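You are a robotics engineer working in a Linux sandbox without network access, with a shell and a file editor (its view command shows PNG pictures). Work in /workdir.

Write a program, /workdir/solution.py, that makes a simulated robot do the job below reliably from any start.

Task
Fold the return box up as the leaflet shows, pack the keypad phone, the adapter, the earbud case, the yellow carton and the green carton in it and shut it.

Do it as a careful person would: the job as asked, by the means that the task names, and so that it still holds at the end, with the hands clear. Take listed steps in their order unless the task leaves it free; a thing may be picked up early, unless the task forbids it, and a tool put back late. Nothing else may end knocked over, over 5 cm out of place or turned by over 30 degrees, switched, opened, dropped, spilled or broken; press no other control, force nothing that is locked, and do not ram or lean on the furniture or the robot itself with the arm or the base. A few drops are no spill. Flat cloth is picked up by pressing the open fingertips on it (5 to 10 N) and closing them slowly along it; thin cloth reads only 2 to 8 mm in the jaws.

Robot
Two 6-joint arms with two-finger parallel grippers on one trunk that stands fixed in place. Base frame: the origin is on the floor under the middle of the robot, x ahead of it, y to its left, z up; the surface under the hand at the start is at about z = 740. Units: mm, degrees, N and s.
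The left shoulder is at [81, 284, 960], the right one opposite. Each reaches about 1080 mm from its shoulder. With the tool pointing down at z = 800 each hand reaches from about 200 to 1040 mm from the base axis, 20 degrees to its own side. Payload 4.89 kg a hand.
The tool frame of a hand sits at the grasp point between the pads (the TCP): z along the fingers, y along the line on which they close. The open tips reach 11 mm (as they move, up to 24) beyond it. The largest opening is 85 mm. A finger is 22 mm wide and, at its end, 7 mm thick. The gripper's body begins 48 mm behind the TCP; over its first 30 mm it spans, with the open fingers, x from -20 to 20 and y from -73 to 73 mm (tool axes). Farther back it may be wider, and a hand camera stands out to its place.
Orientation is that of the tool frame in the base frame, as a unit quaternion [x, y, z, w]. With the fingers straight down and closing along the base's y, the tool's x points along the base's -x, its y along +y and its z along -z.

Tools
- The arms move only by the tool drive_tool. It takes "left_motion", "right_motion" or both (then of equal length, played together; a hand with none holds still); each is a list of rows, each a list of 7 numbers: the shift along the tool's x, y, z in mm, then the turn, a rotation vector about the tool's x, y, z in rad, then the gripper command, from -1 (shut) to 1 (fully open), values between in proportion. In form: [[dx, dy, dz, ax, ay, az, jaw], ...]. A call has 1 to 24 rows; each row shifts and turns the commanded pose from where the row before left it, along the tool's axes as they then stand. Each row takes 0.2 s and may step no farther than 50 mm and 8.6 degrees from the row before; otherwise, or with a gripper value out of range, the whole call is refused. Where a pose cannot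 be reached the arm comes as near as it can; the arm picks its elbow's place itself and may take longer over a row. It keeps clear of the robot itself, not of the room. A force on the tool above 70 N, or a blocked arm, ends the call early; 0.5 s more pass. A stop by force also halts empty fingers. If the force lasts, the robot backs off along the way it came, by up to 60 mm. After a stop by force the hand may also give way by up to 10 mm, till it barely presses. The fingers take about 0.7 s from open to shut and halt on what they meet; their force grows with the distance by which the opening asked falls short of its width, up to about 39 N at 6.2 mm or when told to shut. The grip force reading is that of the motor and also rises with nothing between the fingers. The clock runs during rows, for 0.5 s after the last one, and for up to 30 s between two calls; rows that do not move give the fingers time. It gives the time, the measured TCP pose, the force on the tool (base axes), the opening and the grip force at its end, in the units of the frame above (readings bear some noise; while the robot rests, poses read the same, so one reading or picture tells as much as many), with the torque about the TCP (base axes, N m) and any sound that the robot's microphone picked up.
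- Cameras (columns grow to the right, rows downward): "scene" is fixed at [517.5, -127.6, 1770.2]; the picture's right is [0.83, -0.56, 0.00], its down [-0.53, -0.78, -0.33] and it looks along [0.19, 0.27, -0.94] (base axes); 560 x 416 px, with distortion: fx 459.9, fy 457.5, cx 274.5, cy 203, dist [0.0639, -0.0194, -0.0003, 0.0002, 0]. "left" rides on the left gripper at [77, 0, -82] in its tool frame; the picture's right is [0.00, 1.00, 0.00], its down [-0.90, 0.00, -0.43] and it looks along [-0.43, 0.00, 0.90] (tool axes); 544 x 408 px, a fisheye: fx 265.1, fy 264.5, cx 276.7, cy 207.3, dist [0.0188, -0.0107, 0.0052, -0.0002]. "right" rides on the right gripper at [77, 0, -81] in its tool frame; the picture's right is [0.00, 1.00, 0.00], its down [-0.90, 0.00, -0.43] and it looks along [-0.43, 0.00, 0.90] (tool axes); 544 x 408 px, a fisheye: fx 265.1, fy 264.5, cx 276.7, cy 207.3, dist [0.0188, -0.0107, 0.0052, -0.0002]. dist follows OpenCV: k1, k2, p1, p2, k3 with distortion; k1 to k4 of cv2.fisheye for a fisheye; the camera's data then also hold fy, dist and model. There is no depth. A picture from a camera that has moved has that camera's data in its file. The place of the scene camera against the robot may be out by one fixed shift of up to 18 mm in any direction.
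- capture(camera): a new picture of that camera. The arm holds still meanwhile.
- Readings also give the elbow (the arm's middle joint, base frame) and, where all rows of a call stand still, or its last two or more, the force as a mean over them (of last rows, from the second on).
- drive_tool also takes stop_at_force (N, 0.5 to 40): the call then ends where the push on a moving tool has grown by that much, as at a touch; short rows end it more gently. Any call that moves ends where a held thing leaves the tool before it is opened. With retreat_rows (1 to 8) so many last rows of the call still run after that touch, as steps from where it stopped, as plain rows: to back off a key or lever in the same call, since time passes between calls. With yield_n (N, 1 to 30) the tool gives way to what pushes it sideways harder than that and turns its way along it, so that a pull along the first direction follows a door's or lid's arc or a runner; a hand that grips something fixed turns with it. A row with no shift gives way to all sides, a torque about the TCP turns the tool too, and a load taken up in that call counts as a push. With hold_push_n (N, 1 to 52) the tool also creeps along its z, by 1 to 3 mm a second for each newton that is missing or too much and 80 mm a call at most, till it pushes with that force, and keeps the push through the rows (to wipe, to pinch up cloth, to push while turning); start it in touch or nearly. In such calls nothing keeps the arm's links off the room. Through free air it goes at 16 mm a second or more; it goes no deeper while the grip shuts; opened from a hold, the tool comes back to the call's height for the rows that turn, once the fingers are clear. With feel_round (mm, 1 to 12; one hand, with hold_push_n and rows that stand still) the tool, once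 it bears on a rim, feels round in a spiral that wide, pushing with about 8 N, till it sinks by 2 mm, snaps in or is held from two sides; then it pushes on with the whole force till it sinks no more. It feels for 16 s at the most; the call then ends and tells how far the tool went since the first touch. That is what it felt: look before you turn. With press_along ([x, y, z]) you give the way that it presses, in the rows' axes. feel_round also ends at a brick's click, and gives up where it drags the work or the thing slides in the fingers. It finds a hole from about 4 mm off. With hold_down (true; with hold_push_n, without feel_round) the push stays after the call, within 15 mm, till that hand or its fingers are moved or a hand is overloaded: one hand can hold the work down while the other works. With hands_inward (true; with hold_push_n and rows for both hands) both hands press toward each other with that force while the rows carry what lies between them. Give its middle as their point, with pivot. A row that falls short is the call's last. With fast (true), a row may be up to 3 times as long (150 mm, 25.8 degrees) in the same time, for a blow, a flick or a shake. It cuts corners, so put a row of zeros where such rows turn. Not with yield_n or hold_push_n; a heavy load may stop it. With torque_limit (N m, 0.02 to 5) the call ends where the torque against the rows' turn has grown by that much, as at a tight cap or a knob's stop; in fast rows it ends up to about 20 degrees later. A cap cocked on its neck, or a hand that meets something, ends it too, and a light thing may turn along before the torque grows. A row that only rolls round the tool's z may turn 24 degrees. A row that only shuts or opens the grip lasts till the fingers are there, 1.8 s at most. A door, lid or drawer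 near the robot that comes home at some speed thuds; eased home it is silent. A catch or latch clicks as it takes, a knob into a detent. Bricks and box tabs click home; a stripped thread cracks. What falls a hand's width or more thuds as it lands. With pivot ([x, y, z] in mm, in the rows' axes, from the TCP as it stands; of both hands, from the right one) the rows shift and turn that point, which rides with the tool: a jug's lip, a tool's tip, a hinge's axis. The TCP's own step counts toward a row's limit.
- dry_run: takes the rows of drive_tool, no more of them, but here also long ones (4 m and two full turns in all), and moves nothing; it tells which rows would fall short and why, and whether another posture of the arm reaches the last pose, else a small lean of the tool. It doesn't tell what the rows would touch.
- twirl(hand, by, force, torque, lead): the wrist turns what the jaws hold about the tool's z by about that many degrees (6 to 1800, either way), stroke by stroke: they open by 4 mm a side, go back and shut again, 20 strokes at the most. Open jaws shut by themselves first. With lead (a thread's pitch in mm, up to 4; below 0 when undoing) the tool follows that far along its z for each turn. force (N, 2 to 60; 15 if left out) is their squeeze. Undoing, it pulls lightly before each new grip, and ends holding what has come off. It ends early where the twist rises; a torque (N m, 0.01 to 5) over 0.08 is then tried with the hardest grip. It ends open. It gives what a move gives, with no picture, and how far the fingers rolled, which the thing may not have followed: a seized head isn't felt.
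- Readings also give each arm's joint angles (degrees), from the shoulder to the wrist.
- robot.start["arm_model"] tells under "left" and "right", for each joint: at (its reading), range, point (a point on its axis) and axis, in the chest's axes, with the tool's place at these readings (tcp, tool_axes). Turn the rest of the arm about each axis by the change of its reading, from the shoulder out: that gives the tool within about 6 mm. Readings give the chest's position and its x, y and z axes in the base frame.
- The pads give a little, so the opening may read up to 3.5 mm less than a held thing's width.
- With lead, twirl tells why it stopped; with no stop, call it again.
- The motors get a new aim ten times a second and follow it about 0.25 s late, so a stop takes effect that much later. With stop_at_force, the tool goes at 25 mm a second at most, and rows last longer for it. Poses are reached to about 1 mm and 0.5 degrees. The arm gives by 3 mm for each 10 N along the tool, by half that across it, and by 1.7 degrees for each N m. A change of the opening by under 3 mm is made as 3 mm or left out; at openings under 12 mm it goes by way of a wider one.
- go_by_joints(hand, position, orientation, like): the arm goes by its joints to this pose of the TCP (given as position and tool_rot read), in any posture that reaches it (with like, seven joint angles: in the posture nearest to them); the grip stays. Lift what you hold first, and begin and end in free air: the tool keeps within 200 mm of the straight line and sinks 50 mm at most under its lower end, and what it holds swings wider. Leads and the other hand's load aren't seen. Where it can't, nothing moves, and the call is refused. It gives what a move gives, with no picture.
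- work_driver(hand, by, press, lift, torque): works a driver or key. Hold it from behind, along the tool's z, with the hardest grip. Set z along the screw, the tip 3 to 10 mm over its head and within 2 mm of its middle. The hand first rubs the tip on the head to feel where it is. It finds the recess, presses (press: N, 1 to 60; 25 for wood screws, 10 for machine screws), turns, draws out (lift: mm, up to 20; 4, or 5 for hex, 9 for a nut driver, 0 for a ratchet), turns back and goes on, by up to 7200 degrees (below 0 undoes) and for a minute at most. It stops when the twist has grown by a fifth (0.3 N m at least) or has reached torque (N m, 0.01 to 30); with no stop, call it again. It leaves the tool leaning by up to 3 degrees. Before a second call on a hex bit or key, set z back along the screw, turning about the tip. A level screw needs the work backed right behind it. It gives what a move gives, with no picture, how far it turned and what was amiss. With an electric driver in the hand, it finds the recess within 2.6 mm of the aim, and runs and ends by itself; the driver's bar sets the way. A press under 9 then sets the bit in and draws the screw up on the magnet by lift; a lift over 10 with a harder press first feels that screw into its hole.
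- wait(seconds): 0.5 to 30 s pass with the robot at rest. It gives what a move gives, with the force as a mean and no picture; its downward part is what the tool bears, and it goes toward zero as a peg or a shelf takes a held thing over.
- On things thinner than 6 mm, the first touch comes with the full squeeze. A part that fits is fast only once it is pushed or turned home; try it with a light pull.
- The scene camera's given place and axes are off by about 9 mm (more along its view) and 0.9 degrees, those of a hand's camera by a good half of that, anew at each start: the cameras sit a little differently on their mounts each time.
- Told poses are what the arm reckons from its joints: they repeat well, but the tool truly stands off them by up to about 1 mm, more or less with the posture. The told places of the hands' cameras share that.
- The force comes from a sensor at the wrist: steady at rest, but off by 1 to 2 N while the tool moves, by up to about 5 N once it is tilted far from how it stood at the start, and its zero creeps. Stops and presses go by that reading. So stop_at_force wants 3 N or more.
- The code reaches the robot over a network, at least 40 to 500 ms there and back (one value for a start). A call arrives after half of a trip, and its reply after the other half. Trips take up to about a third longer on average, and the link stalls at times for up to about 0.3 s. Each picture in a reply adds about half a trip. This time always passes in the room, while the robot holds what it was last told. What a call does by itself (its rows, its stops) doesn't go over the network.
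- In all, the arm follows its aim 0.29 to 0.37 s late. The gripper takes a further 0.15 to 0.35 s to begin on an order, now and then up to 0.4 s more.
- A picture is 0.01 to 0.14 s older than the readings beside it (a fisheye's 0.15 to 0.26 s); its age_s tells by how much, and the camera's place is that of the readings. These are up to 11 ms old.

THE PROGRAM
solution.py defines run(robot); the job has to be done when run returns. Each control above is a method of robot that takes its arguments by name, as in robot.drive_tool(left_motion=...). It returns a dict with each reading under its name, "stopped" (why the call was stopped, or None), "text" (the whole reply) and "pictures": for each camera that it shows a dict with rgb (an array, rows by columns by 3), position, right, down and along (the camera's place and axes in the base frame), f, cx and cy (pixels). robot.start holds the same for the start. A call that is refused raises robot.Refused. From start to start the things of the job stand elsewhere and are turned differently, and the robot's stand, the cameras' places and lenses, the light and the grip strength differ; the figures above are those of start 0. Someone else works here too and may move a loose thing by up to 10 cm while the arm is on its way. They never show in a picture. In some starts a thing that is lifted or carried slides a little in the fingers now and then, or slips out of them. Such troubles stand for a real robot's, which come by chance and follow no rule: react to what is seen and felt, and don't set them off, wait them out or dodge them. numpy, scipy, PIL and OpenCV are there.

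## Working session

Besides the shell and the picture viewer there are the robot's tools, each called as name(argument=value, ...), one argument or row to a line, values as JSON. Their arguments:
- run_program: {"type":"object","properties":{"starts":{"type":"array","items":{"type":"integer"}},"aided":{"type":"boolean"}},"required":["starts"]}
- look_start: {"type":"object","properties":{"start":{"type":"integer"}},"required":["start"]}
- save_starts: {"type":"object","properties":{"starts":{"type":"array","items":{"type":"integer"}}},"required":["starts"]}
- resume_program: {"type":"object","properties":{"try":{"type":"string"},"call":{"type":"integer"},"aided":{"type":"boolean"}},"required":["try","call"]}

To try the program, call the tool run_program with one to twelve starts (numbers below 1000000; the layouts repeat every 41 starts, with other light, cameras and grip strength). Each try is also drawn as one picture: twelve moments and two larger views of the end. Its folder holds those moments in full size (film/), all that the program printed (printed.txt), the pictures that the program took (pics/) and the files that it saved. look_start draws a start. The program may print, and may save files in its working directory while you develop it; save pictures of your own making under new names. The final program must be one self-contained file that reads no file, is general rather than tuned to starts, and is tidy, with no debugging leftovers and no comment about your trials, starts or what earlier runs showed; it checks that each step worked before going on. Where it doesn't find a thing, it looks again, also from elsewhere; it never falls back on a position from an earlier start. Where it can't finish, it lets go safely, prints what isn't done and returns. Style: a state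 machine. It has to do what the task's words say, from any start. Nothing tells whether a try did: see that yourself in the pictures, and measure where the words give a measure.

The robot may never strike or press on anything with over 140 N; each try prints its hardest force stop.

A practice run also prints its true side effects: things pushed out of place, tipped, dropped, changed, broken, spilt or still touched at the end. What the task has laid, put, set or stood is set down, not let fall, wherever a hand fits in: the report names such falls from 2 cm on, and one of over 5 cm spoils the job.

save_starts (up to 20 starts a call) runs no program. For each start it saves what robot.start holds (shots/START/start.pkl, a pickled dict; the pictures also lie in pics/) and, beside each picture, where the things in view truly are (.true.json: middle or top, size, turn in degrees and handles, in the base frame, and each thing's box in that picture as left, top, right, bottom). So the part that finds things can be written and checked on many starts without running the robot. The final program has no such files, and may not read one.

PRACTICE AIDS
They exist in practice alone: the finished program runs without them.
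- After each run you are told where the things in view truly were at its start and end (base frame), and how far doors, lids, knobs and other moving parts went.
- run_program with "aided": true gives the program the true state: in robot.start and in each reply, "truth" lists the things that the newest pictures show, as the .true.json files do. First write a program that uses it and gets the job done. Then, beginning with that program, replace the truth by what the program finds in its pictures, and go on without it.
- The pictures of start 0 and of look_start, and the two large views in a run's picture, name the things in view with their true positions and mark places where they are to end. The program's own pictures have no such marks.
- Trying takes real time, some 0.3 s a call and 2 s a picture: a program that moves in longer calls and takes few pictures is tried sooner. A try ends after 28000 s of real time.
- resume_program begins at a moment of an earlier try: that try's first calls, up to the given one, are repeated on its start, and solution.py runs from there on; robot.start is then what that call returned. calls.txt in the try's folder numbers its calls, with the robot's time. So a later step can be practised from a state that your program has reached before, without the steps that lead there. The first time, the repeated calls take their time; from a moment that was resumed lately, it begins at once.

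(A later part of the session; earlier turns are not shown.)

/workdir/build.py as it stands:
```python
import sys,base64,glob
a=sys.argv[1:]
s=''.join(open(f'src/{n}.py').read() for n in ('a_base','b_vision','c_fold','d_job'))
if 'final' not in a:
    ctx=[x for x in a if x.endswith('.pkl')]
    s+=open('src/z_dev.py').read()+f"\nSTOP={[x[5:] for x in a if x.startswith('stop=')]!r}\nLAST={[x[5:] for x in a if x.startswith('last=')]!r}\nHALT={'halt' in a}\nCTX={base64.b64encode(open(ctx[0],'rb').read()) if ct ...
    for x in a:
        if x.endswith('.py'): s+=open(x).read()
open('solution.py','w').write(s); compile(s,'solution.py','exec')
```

View /workdir/v/a.png

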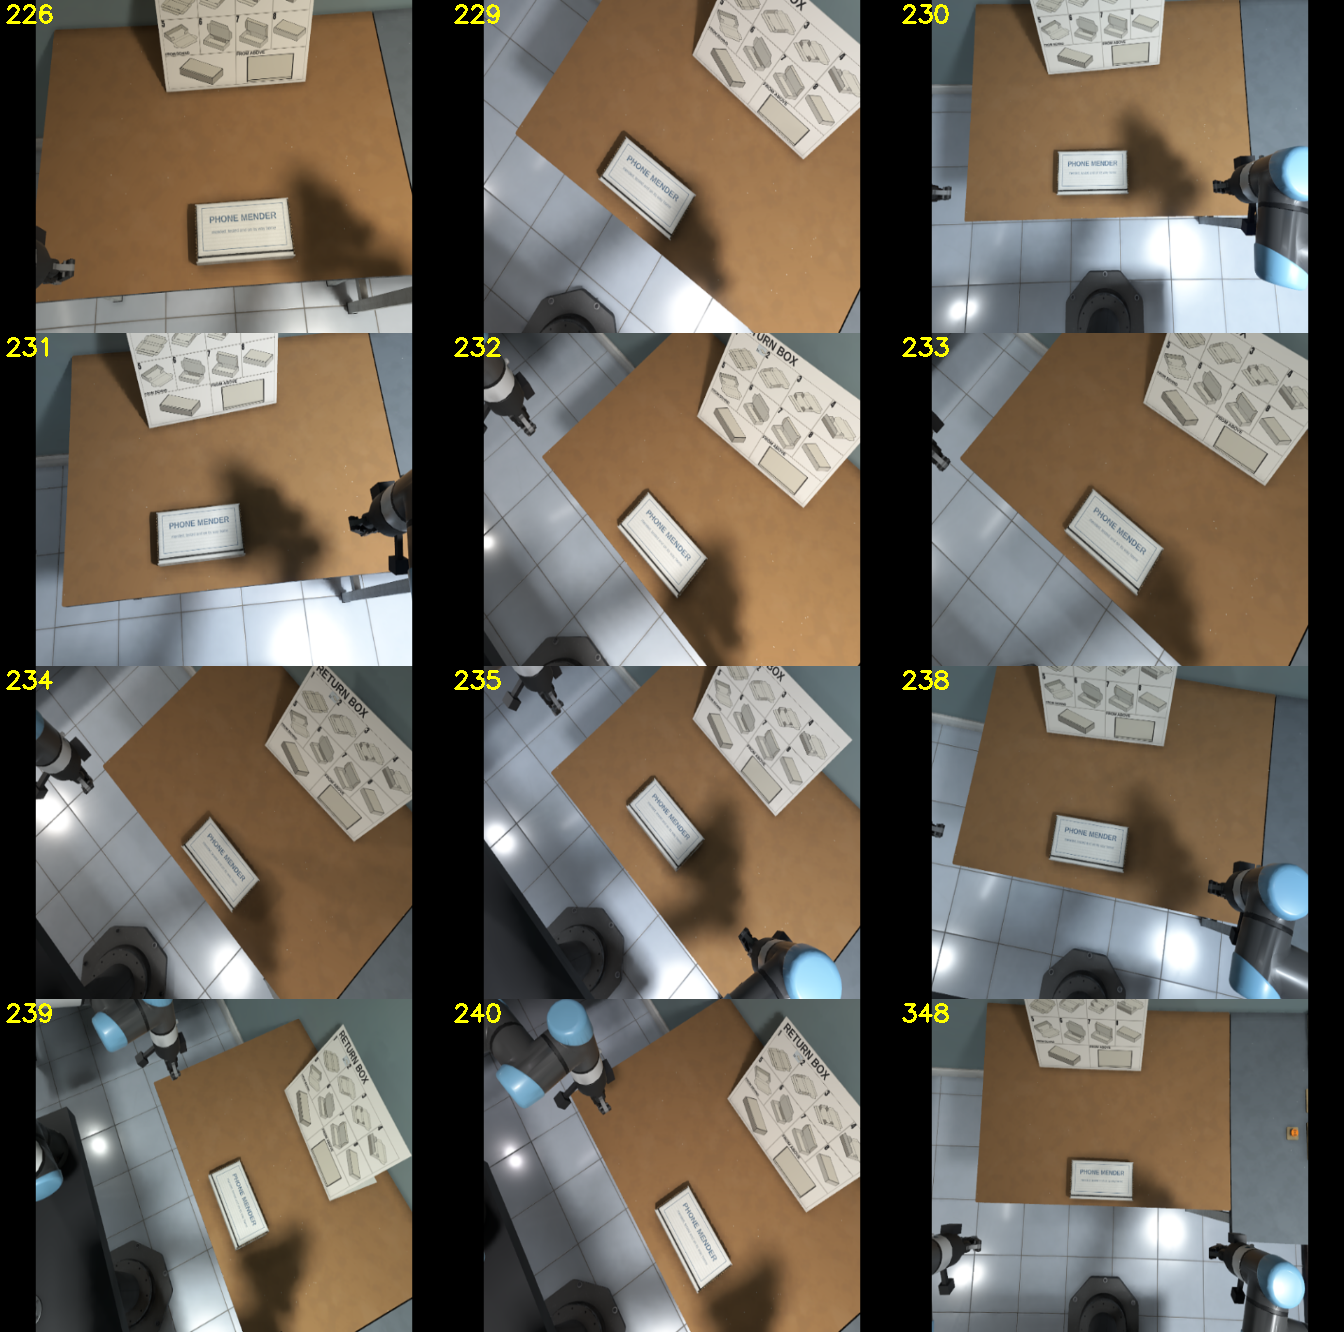

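run_program(
  starts=[224,241,242,244,248,251,252,258,269,277],
)

```text
start 224: the program ran to its end; ended at 817 s after 459 calls; force stops 0; side effects: none; picture: runs/081_start224/film.png
truly, at the start (base frame, mm): return box middle [783.0, -90.0, 741.0], turned -88.0 degrees; keypad phone middle [716.0, -331.0, 748.0], turned -85.0 degrees; return box inside top [784.0, -90.0, 743.0], turned -88.0 degrees; adapter middle [1046.0, 118.0, 749.0], turned -92.0 degrees; earbud case middle [854.0, 160.0, 749.0], turned -159.0 degrees; yellow carton middle [843.0, -455.0, 749.0], turned -117.0 degrees; green carton middle [683.0, 147.0, 748.0], turned -122.0 degrees; return box left front ear middle [694.0, 49.0, 741.0], turned to 0.0 degrees (shut 90.0, open 0.0); return box left side middle [777.0, 52.0, 741.0], turned to 0.0 degrees (shut 90.0, open 0.0); return box inner wall middle [654.0, -95.0, 741.0], turned to -0.0 degrees (shut 90.0, open 0.0); return box wall top middle [678.0, -94.0, 741.0], turned to -0.0 degrees (shut 90.0, open 0.0); return box front wall middle [701.0, -93.0, 741.0], turned to -0.0 degrees (shut 90.0, open 0.0); return box right front ear middle [705.0, -235.0, 741.0], turned to 0.0 degrees (shut 90.0, open 0.0); return box right side middle [788.0, -232.0, 741.0], turned to 0.0 degrees (shut 90.0, open 0.0); return box left back ear middle [858.0, 55.0, 741.0], turned to 0.0 degrees (shut 90.0, open 0.0); return box right back ear middle [869.0, -229.0, 741.0], turned to 0.0 degrees (shut 90.0, open 0.0)
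truly, at the end (base frame, mm): return box middle [705.0, 1.0, 741.0], turned -91.0 degrees; keypad phone middle [731.0, -51.0, 751.0], turned -1.0 degrees; return box inside top [707.0, 1.0, 743.0], turned -91.0 degrees; adapter middle [683.0, -2.0, 752.0], turned 179.0 degrees; earbud case middle [681.0, -69.0, 752.0], turned -91.0 degrees; yellow carton middle [736.0, 54.0, 752.0], turned 179.0 degrees; green carton middle [685.0, 69.0, 751.0], turned 179.0 degrees; return box right side middle [703.0, -121.0, 762.0], turned to 89.8 degrees (shut 90.0, open 0.0); return box left side middle [707.0, 122.0, 762.0], turned to 89.9 degrees (shut 90.0, open 0.0); return box right lid wing middle [707.0, -114.0, 768.0], turned to 98.3 degrees (shut 90.0, open 0.0); return box left lid wing middle [711.0, 115.0, 768.0], turned to 98.3 degrees (shut 90.0, open 0.0); return box right back ear middle [761.0, -99.0, 762.0], turned to 89.3 degrees (shut 90.0, open 0.0); return box left back ear middle [764.0, 98.0, 762.0], turned to 89.3 degrees (shut 90.0, open 0.0); return box wall top middle [647.0, 2.0, 783.0], turned to 81.5 degrees (shut 90.0, open 0.0); return box front wall middle [644.0, 2.0, 762.0], turned to 89.3 degrees (shut 90.0, open 0.0); return box lid flap middle [656.0, 1.0, 767.0], turned to 86.5 degrees (shut 90.0, open 0.0)
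truly, parts that move: return box left front ear turns from 90 (shut) to 0 (open) degrees: 0 at the start, -77.4 to 157.5 on the way, 89.5 at the end; return box left side turns from 90 (shut) to 0 (open) degrees: 0 at the start, 0 to 160.4 on the way, 89.9 at the end; return box inner wall turns from 90 (shut) to 0 (open) degrees: -0 at the start, -0 to 108.8 on the way, 97.4 at the end; return box wall top turns from 90 (shut) to 0 (open) degrees: -0 at the start, -0.5 to 97.1 on the way, 81.5 at the end; return box front wall turns from 90 (shut) to 0 (open) degrees: -0 at the start, -0 to 93.2 on the way, 89.3 at the end; return box right front ear turns from 90 (shut) to 0 (open) degrees: 0 at the start, -78.2 to 155.9 on the way, 89.5 at the end; return box right side turns from 90 (shut) to 0 (open) degrees: 0 at the start, 0 to 160.6 on the way, 89.8 at the end; return box left back ear turns from 90 (shut) to 0 (open) degrees: 0 at the start, -77.3 to 157.7 on the way, 89.3 at the end
Trouble in rolling the front wall in: the inner wall doesn't go down
The box is folded, packed and shut.

start 241: the program ran to its end; ended at 800 s after 413 calls; force stops 0; side effects: none; picture: runs/081_start241/film.png
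truly, at the start (base frame, mm): return box middle [612.0, -6.0, 741.0], turned -104.0 degrees; keypad phone middle [741.0, -369.0, 748.0], turned -168.0 degrees; return box inside top [614.0, -6.0, 743.0], turned -104.0 degrees; adapter middle [715.0, 203.0, 749.0], turned 155.0 degrees; earbud case middle [660.0, 283.0, 749.0], turned -35.0 degrees; yellow carton middle [573.0, -272.0, 749.0], turned 64.0 degrees; green carton middle [843.0, 310.0, 748.0], turned 125.0 degrees; return box left front ear middle [565.0, 152.0, 741.0], turned to 0.0 degrees (shut 90.0, open 0.0); return box left side middle [646.0, 132.0, 741.0], turned to 0.0 degrees (shut 90.0, open 0.0); return box right back ear middle [657.0, -163.0, 741.0], turned to 0.0 degrees (shut 90.0, open 0.0); return box left back ear middle [724.0, 113.0, 741.0], turned to 0.0 degrees (shut 90.0, open 0.0); return box right side middle [579.0, -144.0, 741.0], turned to 0.0 degrees (shut 90.0, open 0.0); return box right lid wing middle [736.0, -172.0, 741.0], turned to 0.0 degrees (shut 90.0, open 0.0); return box right front ear middle [498.0, -124.0, 741.0], turned to 0.0 degrees (shut 90.0, open 0.0); return box back wall middle [691.0, -25.0, 741.0], turned to -0.0 degrees (shut 90.0, open 0.0); return box left lid wing middle [799.0, 85.0, 741.0], turned to 0.0 degrees (shut 90.0, open 0.0)
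truly, at the end (base frame, mm): return box middle [627.0, 1.0, 741.0], turned -89.0 degrees; keypad phone middle [654.0, -47.0, 751.0], turned -179.0 degrees; return box inside top [629.0, 1.0, 743.0], turned -89.0 degrees; adapter middle [607.0, -3.0, 752.0], turned -179.0 degrees; earbud case middle [604.0, -71.0, 752.0], turned -89.0 degrees; yellow carton middle [654.0, 57.0, 752.0], turned 1.0 degrees; green carton middle [607.0, 67.0, 751.0], turned -179.0 degrees; return box left side middle [626.0, 122.0, 762.0], turned to 89.9 degrees (shut 90.0, open 0.0); return box left lid wing middle [631.0, 116.0, 768.0], turned to 98.8 degrees (shut 90.0, open 0.0); return box right side middle [629.0, -121.0, 762.0], turned to 89.9 degrees (shut 90.0, open 0.0); return box right lid wing middle [633.0, -114.0, 768.0], turned to 98.8 degrees (shut 90.0, open 0.0); return box left back ear middle [684.0, 100.0, 762.0], turned to 89.3 degrees (shut 90.0, open 0.0); return box right back ear middle [686.0, -97.0, 762.0], turned to 89.3 degrees (shut 90.0, open 0.0); return box wall top middle [570.0, 0.0, 783.0], turned to 81.4 degrees (shut 90.0, open 0.0); return box lid middle [635.0, 1.0, 783.0], turned to 92.8 degrees (shut 90.0, open 0.0); return box lid flap middle [578.0, 0.0, 767.0], turned to 86.5 degrees (shut 90.0, open 0.0)
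truly, parts that move: return box left front ear turns from 90 (shut) to 0 (open) degrees: 0 at the start, -77.7 to 156.8 on the way, 89.5 at the end; return box left side turns from 90 (shut) to 0 (open) degrees: 0 at the start, 0 to 160.4 on the way, 89.9 at the end; return box right back ear turns from 90 (shut) to 0 (open) degrees: 0 at the start, -77.9 to 156.9 on the way, 89.3 at the end; return box left back ear turns from 90 (shut) to 0 (open) degrees: 0 at the start, -77.6 to 158.3 on the way, 89.3 at the end; return box right side turns from 90 (shut) to 0 (open) degrees: 0 at the start, 0 to 160.5 on the way, 89.9 at the end; return box right lid wing turns from 90 (shut) to 0 (open) degrees: 0 at the start, 0 to 172 on the way, 98.8 at the end; return box right front ear turns from 90 (shut) to 0 (open) degrees: 0 at the start, -77.9 to 155.5 on the way, 89.5 at the end; return box back wall turns from 90 (shut) to 0 (open) degrees: -0 at the start, -0.1 to 90.6 on the way, 86.9 at the end
Trouble in clearing room for the blank: the adapter isn't squarely in the fingers
The box is folded, packed and shut.

start 242: the program ran to its end; ended at 854 s after 626 calls; force stops 2, the hardest at 104 N; side effects: none; picture: runs/081_start242/film.png
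truly, at the start (base frame, mm): return box middle [619.0, -16.0, 741.0], turned -82.0 degrees; keypad phone middle [669.0, -247.0, 748.0], turned -68.0 degrees; return box inside top [620.0, -15.0, 743.0], turned -82.0 degrees; adapter middle [668.0, 267.0, 749.0], turned -11.0 degrees; earbud case middle [811.0, 307.0, 749.0], turned 78.0 degrees; yellow carton middle [802.0, -221.0, 749.0], turned 118.0 degrees; green carton middle [549.0, 191.0, 748.0], turned 15.0 degrees; return box right side middle [639.0, -156.0, 741.0], turned to 0.0 degrees (shut 90.0, open 0.0); return box right front ear middle [557.0, -168.0, 741.0], turned to 0.0 degrees (shut 90.0, open 0.0); return box right back ear middle [719.0, -144.0, 741.0], turned to 0.0 degrees (shut 90.0, open 0.0); return box left side middle [598.0, 125.0, 741.0], turned to 0.0 degrees (shut 90.0, open 0.0); return box left back ear middle [678.0, 136.0, 741.0], turned to 0.0 degrees (shut 90.0, open 0.0); return box front wall middle [538.0, -28.0, 741.0], turned to -0.0 degrees (shut 90.0, open 0.0); return box wall top middle [515.0, -31.0, 741.0], turned to -0.0 degrees (shut 90.0, open 0.0); return box right lid wing middle [796.0, -123.0, 741.0], turned to 0.0 degrees (shut 90.0, open 0.0); return box left front ear middle [516.0, 113.0, 741.0], turned to 0.0 degrees (shut 90.0, open 0.0)
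truly, at the end (base frame, mm): return box middle [575.0, 107.0, 751.0], turned -92.0 degrees; keypad phone middle [675.0, -272.0, 748.0], turned -68.0 degrees; return box inside top [577.0, 106.0, 753.0], turned -92.0 degrees; adapter middle [669.0, 345.0, 749.0], turned -11.0 degrees; earbud case middle [828.0, 320.0, 749.0], turned 78.0 degrees; yellow carton middle [802.0, -249.0, 749.0], turned 118.0 degrees; green carton middle [558.0, 241.0, 748.0], turned 15.0 degrees; return box left side middle [578.0, 227.0, 780.0], turned to 88.1 degrees (shut 90.0, open 0.0); return box left back ear middle [637.0, 202.0, 779.0], turned to 85.9 degrees (shut 90.0, open 0.0); return box left lid wing middle [738.0, 234.0, 760.0], turned to 0.6 degrees (shut 90.0, open 0.0); return box inner wall middle [508.0, 105.0, 798.0], turned to 70.0 degrees (shut 90.0, open 0.0); return box wall top middle [489.0, 106.0, 788.0], turned to 36.5 degrees (shut 90.0, open 0.0); return box front wall middle [502.0, 107.0, 768.0], turned to 52.0 degrees (shut 90.0, open 0.0); return box back wall middle [656.0, 104.0, 751.0], turned to 0.3 degrees (shut 90.0, open 0.0); return box lid middle [732.0, 102.0, 751.0], turned to 0.2 degrees (shut 90.0, open 0.0); return box right side middle [572.0, -17.0, 764.0], turned to 87.1 degrees (shut 90.0, open 0.0)
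truly, parts that move: return box right side turns from 90 (shut) to 0 (open) degrees: 0 at the start, 0 to 160.3 on the way, 87.1 at the end; return box right front ear turns from 90 (shut) to 0 (open) degrees: 0 at the start, -77.2 to 159.4 on the way, 85.2 at the end; return box right back ear turns from 90 (shut) to 0 (open) degrees: 0 at the start, -77.2 to 158.7 on the way, 86.6 at the end; return box left side turns from 90 (shut) to 0 (open) degrees: 0 at the start, 0 to 160.4 on the way, 88.1 at the end; return box left back ear turns from 90 (shut) to 0 (open) degrees: 0 at the start, -77.3 to 157.1 on the way, 85.9 at the end; return box front wall turns from 90 (shut) to 0 (open) degrees: -0 at the start, -0 to 93.4 on the way, 52 at the end; return box wall top turns from 90 (shut) to 0 (open) degrees: -0 at the start, -0 to 69.6 on the way, 36.5 at the end; return box right lid wing turns from 90 (shut) to 0 (open) degrees: 0 at the start, 0 to 1.6 on the way, 1.6 at the end
eft hand): the force on the tool passed its limit at 104 N (the readings are from after the stop); the commanded pose is now the measured one
Trouble in clearing room for the blank: there is no way to grip the green carton
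Trouble in clearing room for the blank: there is no way to grip the green carton
Trouble in clearing room for the blank: there is no way to grip the green carton
Trouble in clearing room for the blank: there is no way to grip the green carton
Trouble in clearing room for the blank: there is no way to grip the green carton
Trouble in clearing room for the blank: there is no way to grip the green carton
Trouble in clearing room for the blank: there is no way to grip the green carton
Trouble in clearing room for the blank: there is no way to grip the green carton
Trouble in clearing room for the blank: there is no way to grip the green carton
Trouble in clearing room for the blank: there is no way to grip the green carton
Trouble in clearing room for the blank: there is no way to grip the green carton
Trouble in clearing room for the blank: there is no way to grip the green carton
Trouble in clearing room for the blank: there is no way to grip the green carton
Trouble in clearing room for the blank: there is no way to grip the green carton
Trouble in clearing room for the blank: there is no way to grip the green carton
Trouble in clearing room for the blank: there is no way to grip the green carton
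Trouble in clearing room for the blank: there is no way to grip the green carton
Trouble in clearing room for the blank: there is no way to grip the green carton
Trouble in clearing room for the blank: there is no way to grip the green carton
Trouble in clearing room for the blank: there is no way to grip the green carton
Trouble in clearing room for the blank: there is no way to grip the green carton
Trouble in clearing room for the blank: there is no way to grip the green carton
Trouble in clearing room for the blank: there is no way to grip the green carton
Trouble in clearing room for the blank: there is no way to grip the green carton
Trouble in clearing room for the blank: there is no way to grip the green carton
Trouble in clearing room for the blank: there is no way to grip the green carton
Not done: rolling the front wall in; folding up the back wall; folding the lid's flap; folding the lid's wings; setting the tray down; packing the things; shutting the lid
Not in the box: keypad phone, adapter, earbud case, yellow carton, green carton

start 244: the program ran to its end; ended at 839 s after 400 calls; force stops 0; side effects: none; picture: runs/081_start244/film.png
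truly, at the start (base frame, mm): return box middle [777.0, 63.0, 741.0], turned -75.0 degrees; keypad phone middle [707.0, -143.0, 748.0], turned -141.0 degrees; return box inside top [779.0, 63.0, 743.0], turned -75.0 degrees; adapter middle [758.0, 480.0, 749.0], turned 71.0 degrees; earbud case middle [764.0, 336.0, 749.0], turned 82.0 degrees; yellow carton middle [895.0, -228.0, 749.0], turned 43.0 degrees; green carton middle [862.0, 363.0, 748.0], turned -114.0 degrees; return box right front ear middle [734.0, -96.0, 741.0], turned to 0.0 degrees (shut 90.0, open 0.0); return box right side middle [814.0, -74.0, 741.0], turned to 0.0 degrees (shut 90.0, open 0.0); return box left front ear middle [660.0, 179.0, 741.0], turned to 0.0 degrees (shut 90.0, open 0.0); return box right back ear middle [892.0, -53.0, 741.0], turned to 0.0 degrees (shut 90.0, open 0.0); return box inner wall middle [653.0, 30.0, 741.0], turned to -0.0 degrees (shut 90.0, open 0.0); return box wall top middle [676.0, 36.0, 741.0], turned to -0.0 degrees (shut 90.0, open 0.0); return box front wall middle [699.0, 42.0, 741.0], turned to -0.0 degrees (shut 90.0, open 0.0); return box left side middle [740.0, 200.0, 741.0], turned to 0.0 degrees (shut 90.0, open 0.0); return box left back ear middle [818.0, 221.0, 741.0], turned to 0.0 degrees (shut 90.0, open 0.0)
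truly, at the end (base frame, mm): return box middle [706.0, 0.0, 741.0], turned -91.0 degrees; keypad phone middle [733.0, -49.0, 751.0], turned 180.0 degrees; return box inside top [708.0, 0.0, 743.0], turned -91.0 degrees; adapter middle [686.0, -4.0, 752.0], turned 0.0 degrees; earbud case middle [682.0, -71.0, 752.0], turned 89.0 degrees; yellow carton middle [737.0, 56.0, 752.0], turned -1.0 degrees; green carton middle [686.0, 66.0, 751.0], turned 180.0 degrees; return box right side middle [705.0, -122.0, 762.0], turned to 90.5 degrees (shut 90.0, open 0.0); return box left side middle [708.0, 121.0, 762.0], turned to 90.5 degrees (shut 90.0, open 0.0); return box right lid wing middle [710.0, -115.0, 768.0], turned to 98.8 degrees (shut 90.0, open 0.0); return box left lid wing middle [712.0, 114.0, 768.0], turned to 98.9 degrees (shut 90.0, open 0.0); return box right back ear middle [763.0, -99.0, 762.0], turned to 89.3 degrees (shut 90.0, open 0.0); return box left back ear middle [765.0, 97.0, 762.0], turned to 89.3 degrees (shut 90.0, open 0.0); return box wall top middle [649.0, 0.0, 783.0], turned to 83.7 degrees (shut 90.0, open 0.0); return box front wall middle [646.0, 0.0, 762.0], turned to 89.3 degrees (shut 90.0, open 0.0); return box lid flap middle [657.0, 0.0, 767.0], turned to 86.6 degrees (shut 90.0, open 0.0)
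truly, parts that move: return box right front ear turns from 90 (shut) to 0 (open) degrees: 0 at the start, -77.1 to 157.4 on the way, 89.5 at the end; return box right side turns from 90 (shut) to 0 (open) degrees: 0 at the start, 0 to 160.3 on the way, 90.5 at the end; return box left front ear turns from 90 (shut) to 0 (open) degrees: 0 at the start, -77.7 to 157 on the way, 89.5 at the end; return box right back ear turns from 90 (shut) to 0 (open) degrees: 0 at the start, -77 to 159.1 on the way, 89.3 at the end; return box inner wall turns from 90 (shut) to 0 (open) degrees: -0 at the start, -0 to 108.8 on the way, 95.2 at the end; return box wall top turns from 90 (shut) to 0 (open) degrees: -0 at the start, -0.4 to 98.7 on the way, 83.7 at the end; return box front wall turns from 90 (shut) to 0 (open) degrees: -0 at the start, -0 to 93.1 on the way, 89.3 at the end; return box left side turns from 90 (shut) to 0 (open) degrees: 0 at the start, 0 to 160.4 on the way, 90.5 at the end
The box is folded, packed and shut.

start 248: the program ran to its end; ended at 686 s after 407 calls; force stops 0; side effects: none; picture: runs/081_start248/film.png
truly, at the start (base frame, mm): return box middle [736.0, -80.0, 741.0], turned -20.0 degrees; keypad phone middle [739.0, -345.0, 748.0], turned 64.0 degrees; return box inside top [736.0, -78.0, 743.0], turned -20.0 degrees; adapter middle [868.0, 232.0, 749.0], turned -111.0 degrees; earbud case middle [793.0, 313.0, 749.0], turned -61.0 degrees; yellow carton middle [628.0, -329.0, 749.0], turned 40.0 degrees; green carton middle [598.0, 134.0, 748.0], turned 171.0 degrees; return box inner wall middle [692.0, -201.0, 741.0], turned to -0.0 degrees (shut 90.0, open 0.0); return box wall top middle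 [700.0, -179.0, 741.0], turned to -0.0 degrees (shut 90.0, open 0.0); return box left lid wing middle [666.0, 115.0, 741.0], turned to 0.0 degrees (shut 90.0, open 0.0); return box front wall middle [708.0, -156.0, 741.0], turned to -0.0 degrees (shut 90.0, open 0.0); return box lid flap middle [813.0, 136.0, 741.0], turned to 0.0 degrees (shut 90.0, open 0.0); return box left front ear middle [574.0, -110.0, 741.0], turned to 0.0 degrees (shut 90.0, open 0.0); return box lid middle [789.0, 68.0, 741.0], turned to -0.0 degrees (shut 90.0, open 0.0); return box left back ear middle [630.0, 44.0, 741.0], turned to 0.0 degrees (shut 90.0, open 0.0); return box right front ear middle [841.0, -206.0, 741.0], turned to 0.0 degrees (shut 90.0, open 0.0)
truly, at the end (base frame, mm): return box middle [643.0, -1.0, 741.0], turned -91.0 degrees; keypad phone middle [670.0, -49.0, 751.0], turned 0.0 degrees; return box inside top [645.0, -1.0, 743.0], turned -91.0 degrees; adapter middle [618.0, -5.0, 752.0], turned 179.0 degrees; earbud case middle [619.0, -72.0, 752.0], turned -89.0 degrees; yellow carton middle [672.0, 53.0, 752.0], turned 0.0 degrees; green carton middle [623.0, 66.0, 751.0], turned 180.0 degrees; return box left side middle [644.0, 121.0, 762.0], turned to 89.9 degrees (shut 90.0, open 0.0); return box right side middle [642.0, -123.0, 762.0], turned to 89.9 degrees (shut 90.0, open 0.0); return box left lid wing middle [649.0, 114.0, 768.0], turned to 98.3 degrees (shut 90.0, open 0.0); return box right lid wing middle [646.0, -116.0, 768.0], turned to 98.3 degrees (shut 90.0, open 0.0); return box right back ear middle [700.0, -100.0, 762.0], turned to 89.3 degrees (shut 90.0, open 0.0); return box left back ear middle [701.0, 97.0, 762.0], turned to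 89.3 degrees (shut 90.0, open 0.0); return box wall top middle [585.0, 0.0, 783.0], turned to 82.8 degrees (shut 90.0, open 0.0); return box lid flap middle [594.0, -1.0, 767.0], turned to 86.6 degrees (shut 90.0, open 0.0); return box lid middle [650.0, -1.0, 783.0], turned to 92.7 degrees (shut 90.0, open 0.0)
truly, parts that move: return box inner wall turns from 90 (shut) to 0 (open) degrees: -0 at the start, -0.1 to 109.3 on the way, 96.1 at the end; return box wall top turns from 90 (shut) to 0 (open) degrees: -0 at the start, -0.5 to 96.8 on the way, 82.8 at the end; return box left lid wing turns from 90 (shut) to 0 (open) degrees: 0 at the start, 0 to 172 on the way, 98.3 at the end; return box front wall turns from 90 (shut) to 0 (open) degrees: -0 at the start, -0.1 to 93.9 on the way, 89.3 at the end; return box lid flap turns from 90 (shut) to 0 (open) degrees: 0 at the start, 0 to 107.2 on the way, 86.6 at the end; return box left front ear turns from 90 (shut) to 0 (open) degrees: 0 at the start, -77.5 to 157.7 on the way, 89.5 at the end; return box lid turns from 90 (shut) to 0 (open) degrees: -0 at the start, -0.2 to 92.7 on the way, 92.7 at the end; return box left back ear turns from 90 (shut) to 0 (open) degrees: 0 at the start, -77.4 to 157.2 on the way, 89.3 at the end
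The box is folded, packed and shut.

start 251: the program ran to its end; ended at 858 s after 439 calls; force stops 0; side effects: none; picture: runs/081_start251/film.png
truly, at the start (base frame, mm): return box middle [723.0, -88.0, 741.0], turned 73.0 degrees; keypad phone middle [717.0, -400.0, 748.0], turned 104.0 degrees; return box inside top [722.0, -88.0, 743.0], turned 73.0 degrees; adapter middle [849.0, 154.0, 749.0], turned -2.0 degrees; earbud case middle [697.0, 159.0, 749.0], turned -93.0 degrees; yellow carton middle [919.0, -292.0, 749.0], turned 19.0 degrees; green carton middle [721.0, 300.0, 748.0], turned -57.0 degrees; return box left back ear middle [605.0, -200.0, 741.0], turned to 0.0 degrees (shut 90.0, open 0.0); return box left lid wing middle [532.0, -168.0, 741.0], turned to 0.0 degrees (shut 90.0, open 0.0); return box left side middle [681.0, -224.0, 741.0], turned to 0.0 degrees (shut 90.0, open 0.0); return box right lid wing middle [609.0, 85.0, 741.0], turned to 0.0 degrees (shut 90.0, open 0.0); return box right back ear middle [688.0, 71.0, 741.0], turned to 0.0 degrees (shut 90.0, open 0.0); return box left front ear middle [761.0, -248.0, 741.0], turned to 0.0 degrees (shut 90.0, open 0.0); return box lid middle [573.0, -42.0, 741.0], turned to -0.0 degrees (shut 90.0, open 0.0); return box back wall middle [645.0, -64.0, 741.0], turned to -0.0 degrees (shut 90.0, open 0.0); return box lid flap middle [504.0, -21.0, 741.0], turned to -0.0 degrees (shut 90.0, open 0.0)
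truly, at the end (base frame, mm): return box middle [655.0, -1.0, 741.0], turned -90.0 degrees; keypad phone middle [682.0, -50.0, 751.0], turned 180.0 degrees; return box inside top [657.0, -1.0, 743.0], turned -90.0 degrees; adapter middle [633.0, -5.0, 752.0], turned 0.0 degrees; earbud case middle [632.0, -72.0, 752.0], turned -90.0 degrees; yellow carton middle [685.0, 55.0, 752.0], turned 0.0 degrees; green carton middle [634.0, 65.0, 751.0], turned 0.0 degrees; return box right side middle [655.0, -123.0, 762.0], turned to 90.0 degrees (shut 90.0, open 0.0); return box left side middle [656.0, 120.0, 762.0], turned to 90.0 degrees (shut 90.0, open 0.0); return box right lid wing middle [659.0, -116.0, 768.0], turned to 99.5 degrees (shut 90.0, open 0.0); return box left lid wing middle [660.0, 113.0, 768.0], turned to 99.6 degrees (shut 90.0, open 0.0); return box right back ear middle [712.0, -100.0, 762.0], turned to 89.3 degrees (shut 90.0, open 0.0); return box left back ear middle [713.0, 97.0, 762.0], turned to 89.3 degrees (shut 90.0, open 0.0); return box wall top middle [598.0, -1.0, 783.0], turned to 82.0 degrees (shut 90.0, open 0.0); return box lid flap middle [606.0, -1.0, 767.0], turned to 86.6 degrees (shut 90.0, open 0.0); return box inner wall middle [601.0, -1.0, 763.0], turned to 96.9 degrees (shut 90.0, open 0.0)
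truly, parts that move: return box left back ear turns from 90 (shut) to 0 (open) degrees: 0 at the start, -77.9 to 157.4 on the way, 89.3 at the end; return box left lid wing turns from 90 (shut) to 0 (open) degrees: 0 at the start, 0 to 172 on the way, 99.6 at the end; return box left side turns from 90 (shut) to 0 (open) degrees: 0 at the start, 0 to 160.5 on the way, 90 at the end; return box right lid wing turns from 90 (shut) to 0 (open) degrees: 0 at the start, 0 to 172 on the way, 99.5 at the end; return box right back ear turns from 90 (shut) to 0 (open) degrees: 0 at the start, -77.7 to 157.6 on the way, 89.3 at the end; return box left front ear turns from 90 (shut) to 0 (open) degrees: 0 at the start, -77.9 to 156.7 on the way, 89.5 at the end; return box lid turns from 90 (shut) to 0 (open) degrees: -0 at the start, -0.2 to 92.6 on the way, 92.6 at the end; return box back wall turns from 90 (shut) to 0 (open) degrees: -0 at the start, -0.1 to 90.6 on the way, 86.9 at the end
The box is folded, packed and shut.

start 252: the program ran to its end; ended at 729 s after 419 calls; force stops 0; side effects: none; picture: runs/081_start252/film.png
truly, at the start (base frame, mm): return box middle [783.0, 149.0, 741.0], turned -84.0 degrees; keypad phone middle [746.0, -213.0, 748.0], turned -74.0 degrees; return box inside top [784.0, 149.0, 743.0], turned -84.0 degrees; adapter middle [735.0, 386.0, 749.0], turned -86.0 degrees; earbud case middle [773.0, 451.0, 749.0], turned 12.0 degrees; yellow carton middle [865.0, -69.0, 749.0], turned 96.0 degrees; green carton middle [970.0, 429.0, 748.0], turned 98.0 degrees; return box left front ear middle [685.0, 281.0, 741.0], turned to 0.0 degrees (shut 90.0, open 0.0); return box right front ear middle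 [716.0, -1.0, 741.0], turned to 0.0 degrees (shut 90.0, open 0.0); return box left side middle [767.0, 290.0, 741.0], turned to 0.0 degrees (shut 90.0, open 0.0); return box inner wall middle [655.0, 135.0, 741.0], turned to -0.0 degrees (shut 90.0, open 0.0); return box wall top middle [678.0, 138.0, 741.0], turned to -0.0 degrees (shut 90.0, open 0.0); return box right side middle [798.0, 8.0, 741.0], turned to 0.0 degrees (shut 90.0, open 0.0); return box front wall middle [702.0, 140.0, 741.0], turned to -0.0 degrees (shut 90.0, open 0.0); return box left back ear middle [847.0, 299.0, 741.0], turned to 0.0 degrees (shut 90.0, open 0.0); return box right back ear middle [878.0, 17.0, 741.0], turned to 0.0 degrees (shut 90.0, open 0.0)
truly, at the end (base frame, mm): return box middle [702.0, 2.0, 741.0], turned -91.0 degrees; keypad phone middle [726.0, -48.0, 751.0], turned -1.0 degrees; return box inside top [704.0, 2.0, 743.0], turned -91.0 degrees; adapter middle [681.0, -1.0, 752.0], turned -1.0 degrees; earbud case middle [677.0, -68.0, 752.0], turned 87.0 degrees; yellow carton middle [729.0, 55.0, 752.0], turned 179.0 degrees; green carton middle [682.0, 68.0, 751.0], turned 179.0 degrees; return box left side middle [704.0, 124.0, 762.0], turned to 89.9 degrees (shut 90.0, open 0.0); return box right side middle [700.0, -119.0, 762.0], turned to 89.9 degrees (shut 90.0, open 0.0); return box left lid wing middle [709.0, 117.0, 768.0], turned to 98.3 degrees (shut 90.0, open 0.0); return box right lid wing middle [705.0, -113.0, 768.0], turned to 98.3 degrees (shut 90.0, open 0.0); return box left back ear middle [761.0, 99.0, 762.0], turned to 89.3 degrees (shut 90.0, open 0.0); return box right back ear middle [758.0, -97.0, 762.0], turned to 89.3 degrees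 (shut 90.0, open 0.0); return box wall top middle [645.0, 3.0, 783.0], turned to 82.0 degrees (shut 90.0, open 0.0); return box front wall middle [641.0, 3.0, 762.0], turned to 89.3 degrees (shut 90.0, open 0.0); return box lid flap middle [653.0, 3.0, 767.0], turned to 86.6 degrees (shut 90.0, open 0.0)
truly, parts that move: return box left front ear turns from 90 (shut) to 0 (open) degrees: 0 at the start, -77 to 157.6 on the way, 89.5 at the end; return box right front ear turns from 90 (shut) to 0 (open) degrees: 0 at the start, -77.9 to 155 on the way, 89.5 at the end; return box left side turns from 90 (shut) to 0 (open) degrees: 0 at the start, 0 to 160.2 on the way, 89.9 at the end; return box inner wall turns from 90 (shut) to 0 (open) degrees: -0 at the start, -0 to 108.5 on the way, 96.9 at the end; return box wall top turns from 90 (shut) to 0 (open) degrees: -0 at the start, -0.2 to 97.7 on the way, 82 at the end; return box right side turns from 90 (shut) to 0 (open) degrees: 0 at the start, 0 to 160.5 on the way, 89.9 at the end; return box front wall turns from 90 (shut) to 0 (open) degrees: -0 at the start, -0 to 93.6 on the way, 89.3 at the end; return box left back ear turns from 90 (shut) to 0 (open) degrees: 0 at the start, -77 to 158.6 on the way, 89.3 at the end
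The box is folded, packed and shut.

start 258: the program ran to its end; ended at 752 s after 442 calls; force stops 0; side effects: none; picture: runs/081_start258/film.png
truly, at the start (base frame, mm): return box middle [696.0, 146.0, 741.0], turned 154.0 degrees; keypad phone middle [694.0, -218.0, 748.0], turned -92.0 degrees; return box inside top [695.0, 145.0, 743.0], turned 154.0 degrees; adapter middle [789.0, 344.0, 749.0], turned -168.0 degrees; earbud case middle [854.0, 448.0, 749.0], turned 166.0 degrees; yellow carton middle [800.0, -149.0, 749.0], turned -127.0 degrees; green carton middle [676.0, 423.0, 748.0], turned -140.0 degrees; return box lid flap middle [594.0, -59.0, 741.0], turned to 0.0 degrees (shut 90.0, open 0.0); return box right front ear middle [605.0, 283.0, 741.0], turned to 0.0 degrees (shut 90.0, open 0.0); return box lid middle [626.0, 5.0, 741.0], turned to 0.0 degrees (shut 90.0, open 0.0); return box inner wall middle [753.0, 261.0, 741.0], turned to 0.0 degrees (shut 90.0, open 0.0); return box right lid wing middle [507.0, 61.0, 741.0], turned to 0.0 degrees (shut 90.0, open 0.0); return box wall top middle [742.0, 240.0, 741.0], turned to -0.0 degrees (shut 90.0, open 0.0); return box left lid wing middle [743.0, -56.0, 741.0], turned to 0.0 degrees (shut 90.0, open 0.0); return box front wall middle [732.0, 219.0, 741.0], turned to -0.0 degrees (shut 90.0, open 0.0); return box back wall middle [660.0, 73.0, 741.0], turned to -0.0 degrees (shut 90.0, open 0.0)
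truly, at the end (base frame, mm): return box middle [628.0, 3.0, 741.0], turned -89.0 degrees; keypad phone middle [656.0, -46.0, 751.0], turned -179.0 degrees; return box inside top [630.0, 3.0, 743.0], turned -89.0 degrees; adapter middle [606.0, -3.0, 752.0], turned -179.0 degrees; earbud case middle [606.0, -69.0, 752.0], turned 91.0 degrees; yellow carton middle [656.0, 58.0, 752.0], turned -179.0 degrees; green carton middle [605.0, 67.0, 751.0], turned -179.0 degrees; return box left side middle [626.0, 124.0, 762.0], turned to 91.1 degrees (shut 90.0, open 0.0); return box left lid wing middle [631.0, 117.0, 768.0], turned to 98.4 degrees (shut 90.0, open 0.0); return box right side middle [631.0, -119.0, 762.0], turned to 91.2 degrees (shut 90.0, open 0.0); return box right lid wing middle [635.0, -112.0, 768.0], turned to 98.4 degrees (shut 90.0, open 0.0); return box left back ear middle [684.0, 101.0, 761.0], turned to 89.4 degrees (shut 90.0, open 0.0); return box right back ear middle [688.0, -94.0, 761.0], turned to 89.4 degrees (shut 90.0, open 0.0); token rest middle [767.0, -662.0, 749.0], turned -90.0 degrees; return box wall top middle [571.0, 1.0, 783.0], turned to 81.8 degrees (shut 90.0, open 0.0); return box lid middle [635.0, 3.0, 783.0], turned to 92.8 degrees (shut 90.0, open 0.0)
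truly, parts that move: return box lid flap turns from 90 (shut) to 0 (open) degrees: 0 at the start, 0 to 106.5 on the way, 86.5 at the end; return box right front ear turns from 90 (shut) to 0 (open) degrees: 0 at the start, -77.4 to 159.1 on the way, 89.5 at the end; return box lid turns from 90 (shut) to 0 (open) degrees: 0 at the start, -0.1 to 92.8 on the way, 92.8 at the end; return box inner wall turns from 90 (shut) to 0 (open) degrees: 0 at the start, 0 to 109.2 on the way, 97.2 at the end; return box right lid wing turns from 90 (shut) to 0 (open) degrees: 0 at the start, 0 to 172 on the way, 98.4 at the end; return box wall top turns from 90 (shut) to 0 (open) degrees: -0 at the start, -0 to 99.2 on the way, 81.8 at the end; return box left lid wing turns from 90 (shut) to 0 (open) degrees: 0 at the start, 0 to 172 on the way, 98.4 at the end; return box front wall turns from 90 (shut) to 0 (open) degrees: -0 at the start, -0 to 93.6 on the way, 89.3 at the end
Trouble in clearing room for the blank: the yellow carton isn't squarely in the fingers
Trouble in clearing room for the blank: the yellow carton isn't where it was
The box is folded, packed and shut.

start 269: the program ran to its end; ended at 843 s after 452 calls; force stops 0; side effects: none; picture: runs/081_start269/film.png
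truly, at the start (base frame, mm): return box middle [821.0, 37.0, 741.0], turned 106.0 degrees; keypad phone middle [808.0, -225.0, 748.0], turned -76.0 degrees; return box inside top [820.0, 36.0, 743.0], turned 106.0 degrees; adapter middle [930.0, 263.0, 749.0], turned 68.0 degrees; earbud case middle [899.0, 343.0, 749.0], turned 87.0 degrees; yellow carton middle [1048.0, -183.0, 749.0], turned 115.0 degrees; green carton middle [764.0, 257.0, 748.0], turned 155.0 degrees; return box right back ear middle [704.0, 150.0, 741.0], turned to 0.0 degrees (shut 90.0, open 0.0); return box right lid wing middle [631.0, 119.0, 741.0], turned to 0.0 degrees (shut 90.0, open 0.0); return box lid flap middle [602.0, -27.0, 741.0], turned to 0.0 degrees (shut 90.0, open 0.0); return box left lid wing middle [705.0, -135.0, 741.0], turned to 0.0 degrees (shut 90.0, open 0.0); return box right side middle [782.0, 173.0, 741.0], turned to 0.0 degrees (shut 90.0, open 0.0); return box lid middle [670.0, -7.0, 741.0], turned to 0.0 degrees (shut 90.0, open 0.0); return box left back ear middle [784.0, -122.0, 741.0], turned to 0.0 degrees (shut 90.0, open 0.0); return box right front ear middle [861.0, 196.0, 741.0], turned to 0.0 degrees (shut 90.0, open 0.0); return box back wall middle [743.0, 14.0, 741.0], turned to -0.0 degrees (shut 90.0, open 0.0)
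truly, at the end (base frame, mm): return box middle [704.0, 0.0, 741.0], turned -90.0 degrees; keypad phone middle [730.0, -50.0, 751.0], turned 0.0 degrees; return box inside top [706.0, 0.0, 743.0], turned -90.0 degrees; adapter middle [683.0, -3.0, 752.0], turned -180.0 degrees; earbud case middle [682.0, -70.0, 752.0], turned 90.0 degrees; yellow carton middle [733.0, 54.0, 752.0], turned 180.0 degrees; green carton middle [684.0, 68.0, 751.0], turned 180.0 degrees; return box left side middle [705.0, 122.0, 762.0], turned to 89.8 degrees (shut 90.0, open 0.0); return box right side middle [704.0, -121.0, 762.0], turned to 89.8 degrees (shut 90.0, open 0.0); return box left lid wing middle [709.0, 115.0, 767.0], turned to 98.4 degrees (shut 90.0, open 0.0); return box right lid wing middle [708.0, -114.0, 767.0], turned to 98.4 degrees (shut 90.0, open 0.0); return box right back ear middle [761.0, -98.0, 762.0], turned to 89.3 degrees (shut 90.0, open 0.0); return box left back ear middle [762.0, 98.0, 762.0], turned to 89.3 degrees (shut 90.0, open 0.0); return box wall top middle [647.0, 1.0, 783.0], turned to 81.8 degrees (shut 90.0, open 0.0); return box front wall middle [643.0, 1.0, 762.0], turned to 89.3 degrees (shut 90.0, open 0.0); return box lid flap middle [655.0, 1.0, 766.0], turned to 86.1 degrees (shut 90.0, open 0.0)
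truly, parts that move: return box right back ear turns from 90 (shut) to 0 (open) degrees: 0 at the start, -77.5 to 156.6 on the way, 89.3 at the end; return box right lid wing turns from 90 (shut) to 0 (open) degrees: 0 at the start, 0 to 172 on the way, 98.4 at the end; return box lid flap turns from 90 (shut) to 0 (open) degrees: 0 at the start, 0 to 108.3 on the way, 86.1 at the end; return box left lid wing turns from 90 (shut) to 0 (open) degrees: 0 at the start, 0 to 172 on the way, 98.4 at the end; return box right side turns from 90 (shut) to 0 (open) degrees: 0 at the start, 0 to 160.4 on the way, 89.8 at the end; return box lid turns from 90 (shut) to 0 (open) degrees: 0 at the start, -0.1 to 93.2 on the way, 93.2 at the end; return box left back ear turns from 90 (shut) to 0 (open) degrees: 0 at the start, -77.5 to 157.7 on the way, 89.3 at the end; return box right front ear turns from 90 (shut) to 0 (open) degrees: 0 at the start, -77.5 to 157.1 on the way, 89.5 at the end
The box is folded, packed and shut.

start 277: the program ran to its end; ended at 739 s after 411 calls; force stops 0; side effects: none; picture: runs/081_start277/film.png
truly, at the start (base frame, mm): return box middle [691.0, -33.0, 741.0], turned -124.0 degrees; keypad phone middle [597.0, -419.0, 748.0], turned -166.0 degrees; return box inside top [692.0, -34.0, 743.0], turned -124.0 degrees; adapter middle [672.0, 264.0, 749.0], turned -150.0 degrees; earbud case middle [600.0, 210.0, 749.0], turned 93.0 degrees; yellow carton middle [878.0, -357.0, 749.0], turned -120.0 degrees; green carton middle [818.0, 251.0, 748.0], turned -37.0 degrees; return box right side middle [611.0, -151.0, 741.0], turned to 0.0 degrees (shut 90.0, open 0.0); return box right back ear middle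 [678.0, -196.0, 741.0], turned to 0.0 degrees (shut 90.0, open 0.0); return box left front ear middle [701.0, 131.0, 741.0], turned to 0.0 degrees (shut 90.0, open 0.0); return box right front ear middle [543.0, -105.0, 741.0], turned to -0.0 degrees (shut 90.0, open 0.0); return box right lid wing middle [750.0, -232.0, 741.0], turned to 0.0 degrees (shut 90.0, open 0.0); return box left side middle [770.0, 85.0, 741.0], turned to 0.0 degrees (shut 90.0, open 0.0); return box back wall middle [758.0, -79.0, 741.0], turned to -0.0 degrees (shut 90.0, open 0.0); return box inner wall middle [584.0, 38.0, 741.0], turned to -0.0 degrees (shut 90.0, open 0.0); return box wall top middle [603.0, 25.0, 741.0], turned to -0.0 degrees (shut 90.0, open 0.0)
truly, at the end (base frame, mm): return box middle [656.0, -1.0, 741.0], turned -90.0 degrees; keypad phone middle [682.0, -53.0, 751.0], turned 180.0 degrees; return box inside top [658.0, -1.0, 743.0], turned -90.0 degrees; adapter middle [635.0, -6.0, 752.0], turned 180.0 degrees; earbud case middle [634.0, -73.0, 752.0], turned 90.0 degrees; yellow carton middle [684.0, 52.0, 752.0], turned -180.0 degrees; green carton middle [636.0, 66.0, 751.0], turned 0.0 degrees; return box right side middle [656.0, -122.0, 762.0], turned to 91.0 degrees (shut 90.0, open 0.0); return box left side middle [657.0, 120.0, 762.0], turned to 90.8 degrees (shut 90.0, open 0.0); return box right lid wing middle [660.0, -116.0, 768.0], turned to 98.5 degrees (shut 90.0, open 0.0); return box left lid wing middle [661.0, 113.0, 768.0], turned to 98.4 degrees (shut 90.0, open 0.0); return box right back ear middle [713.0, -99.0, 761.0], turned to 89.4 degrees (shut 90.0, open 0.0); return box left back ear middle [714.0, 96.0, 762.0], turned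 to 89.3 degrees (shut 90.0, open 0.0); return box wall top middle [599.0, -1.0, 783.0], turned to 82.8 degrees (shut 90.0, open 0.0); return box lid flap middle [607.0, -1.0, 767.0], turned to 86.5 degrees (shut 90.0, open 0.0); return box front wall middle [595.0, -1.0, 762.0], turned to 89.3 degrees (shut 90.0, open 0.0)
truly, parts that move: return box right side turns from 90 (shut) to 0 (open) degrees: 0 at the start, 0 to 160.4 on the way, 91 at the end; return box right back ear turns from 90 (shut) to 0 (open) degrees: 0 at the start, -77.6 to 157.1 on the way, 89.4 at the end; return box left front ear turns from 90 (shut) to 0 (open) degrees: 0 at the start, -78 to 156.4 on the way, 89.5 at the end; return box right front ear turns from 90 (shut) to 0 (open) degrees: -0 at the start, -77.6 to 157.3 on the way, 89.5 at the end; return box right lid wing turns from 90 (shut) to 0 (open) degrees: 0 at the start, 0 to 172 on the way, 98.5 at the end; return box left side turns from 90 (shut) to 0 (open) degrees: 0 at the start, 0 to 160.5 on the way, 90.8 at the end; return box back wall turns from 90 (shut) to 0 (open) degrees: -0 at the start, -0.1 to 90.6 on the way, 86.9 at the end; return box inner wall turns from 90 (shut) to 0 (open) degrees: -0 at the start, -0 to 106.2 on the way, 96.1 at the end
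Trouble in packing the things: the earbud case slipped out of the fingers
The box is folded, packed and shut.
```

```bash
cd /workdir; uniq -c runs/081_start242/printed.txt | cut -c1-260; head -3 runs/081_start242/calls.txt | cut -c1-250; grep -n -i "force\b.*limit\|stopp" runs/081_start242/calls.txt | cut -c1-200 | head -30; wc -l runs/081_start242/calls.txt; ls runs/081_start242/pics | wc -l
```

```text
      1 Trouble in rolling the front wall in: the arm was stopped: stopped in row 2 (left hand): the force on the tool passed its limit at 70 N (the readings are from after the stop); the commanded pose is now the measured one
      1 Trouble in rolling the front wall in: the inner wall doesn't go down
      1 Trouble in rolling the front wall in: the inner wall doesn't go home
      1 Trouble in letting go: the arm was stopped: stopped in row 7 (left hand): the force on the tool passed its limit at 104 N (the readings are from after the stop); the commanded pose is now the measured one
     26 Trouble in clearing room for the blank: there is no way to grip the green carton
      1 Not done: rolling the front wall in; folding up the back wall; folding the lid's flap; folding the lid's wings; setting the tray down; packing the things; shutting the lid
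      1 Not in the box: keypad phone, adapter, earbud case, yellow carton, green carton
1 1.1 s drive_tool
2 2.2 s wait
3 2.3 s capture
626 runs/081_start242/calls.txt
310
```

View /workdir/runs/081_start242/film.png

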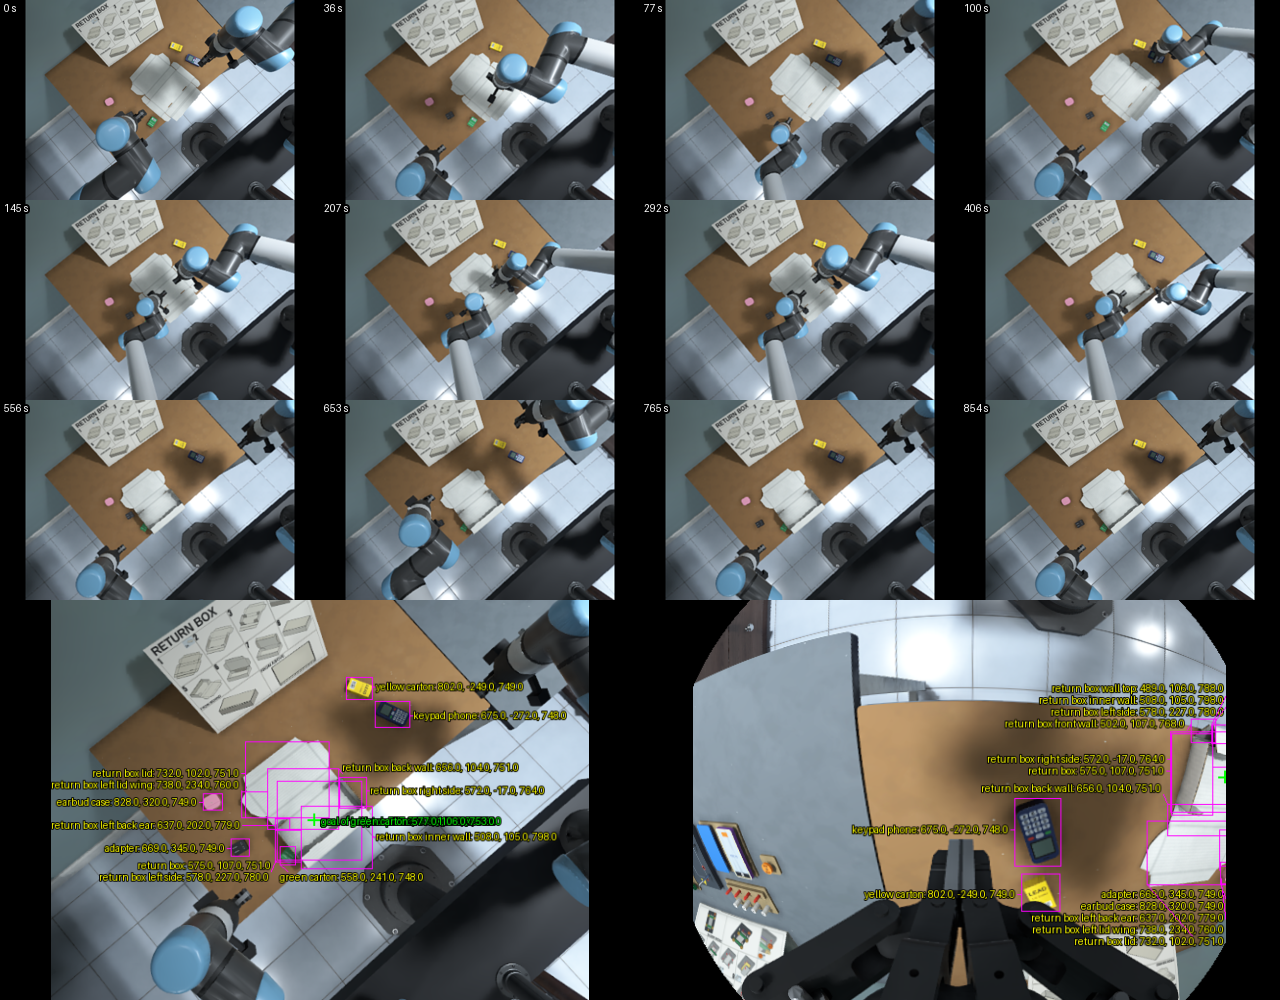

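```bash
cd /workdir && cp solution.py final_080.py && python build.py stop=back_wall
```

```text
(no output)
```

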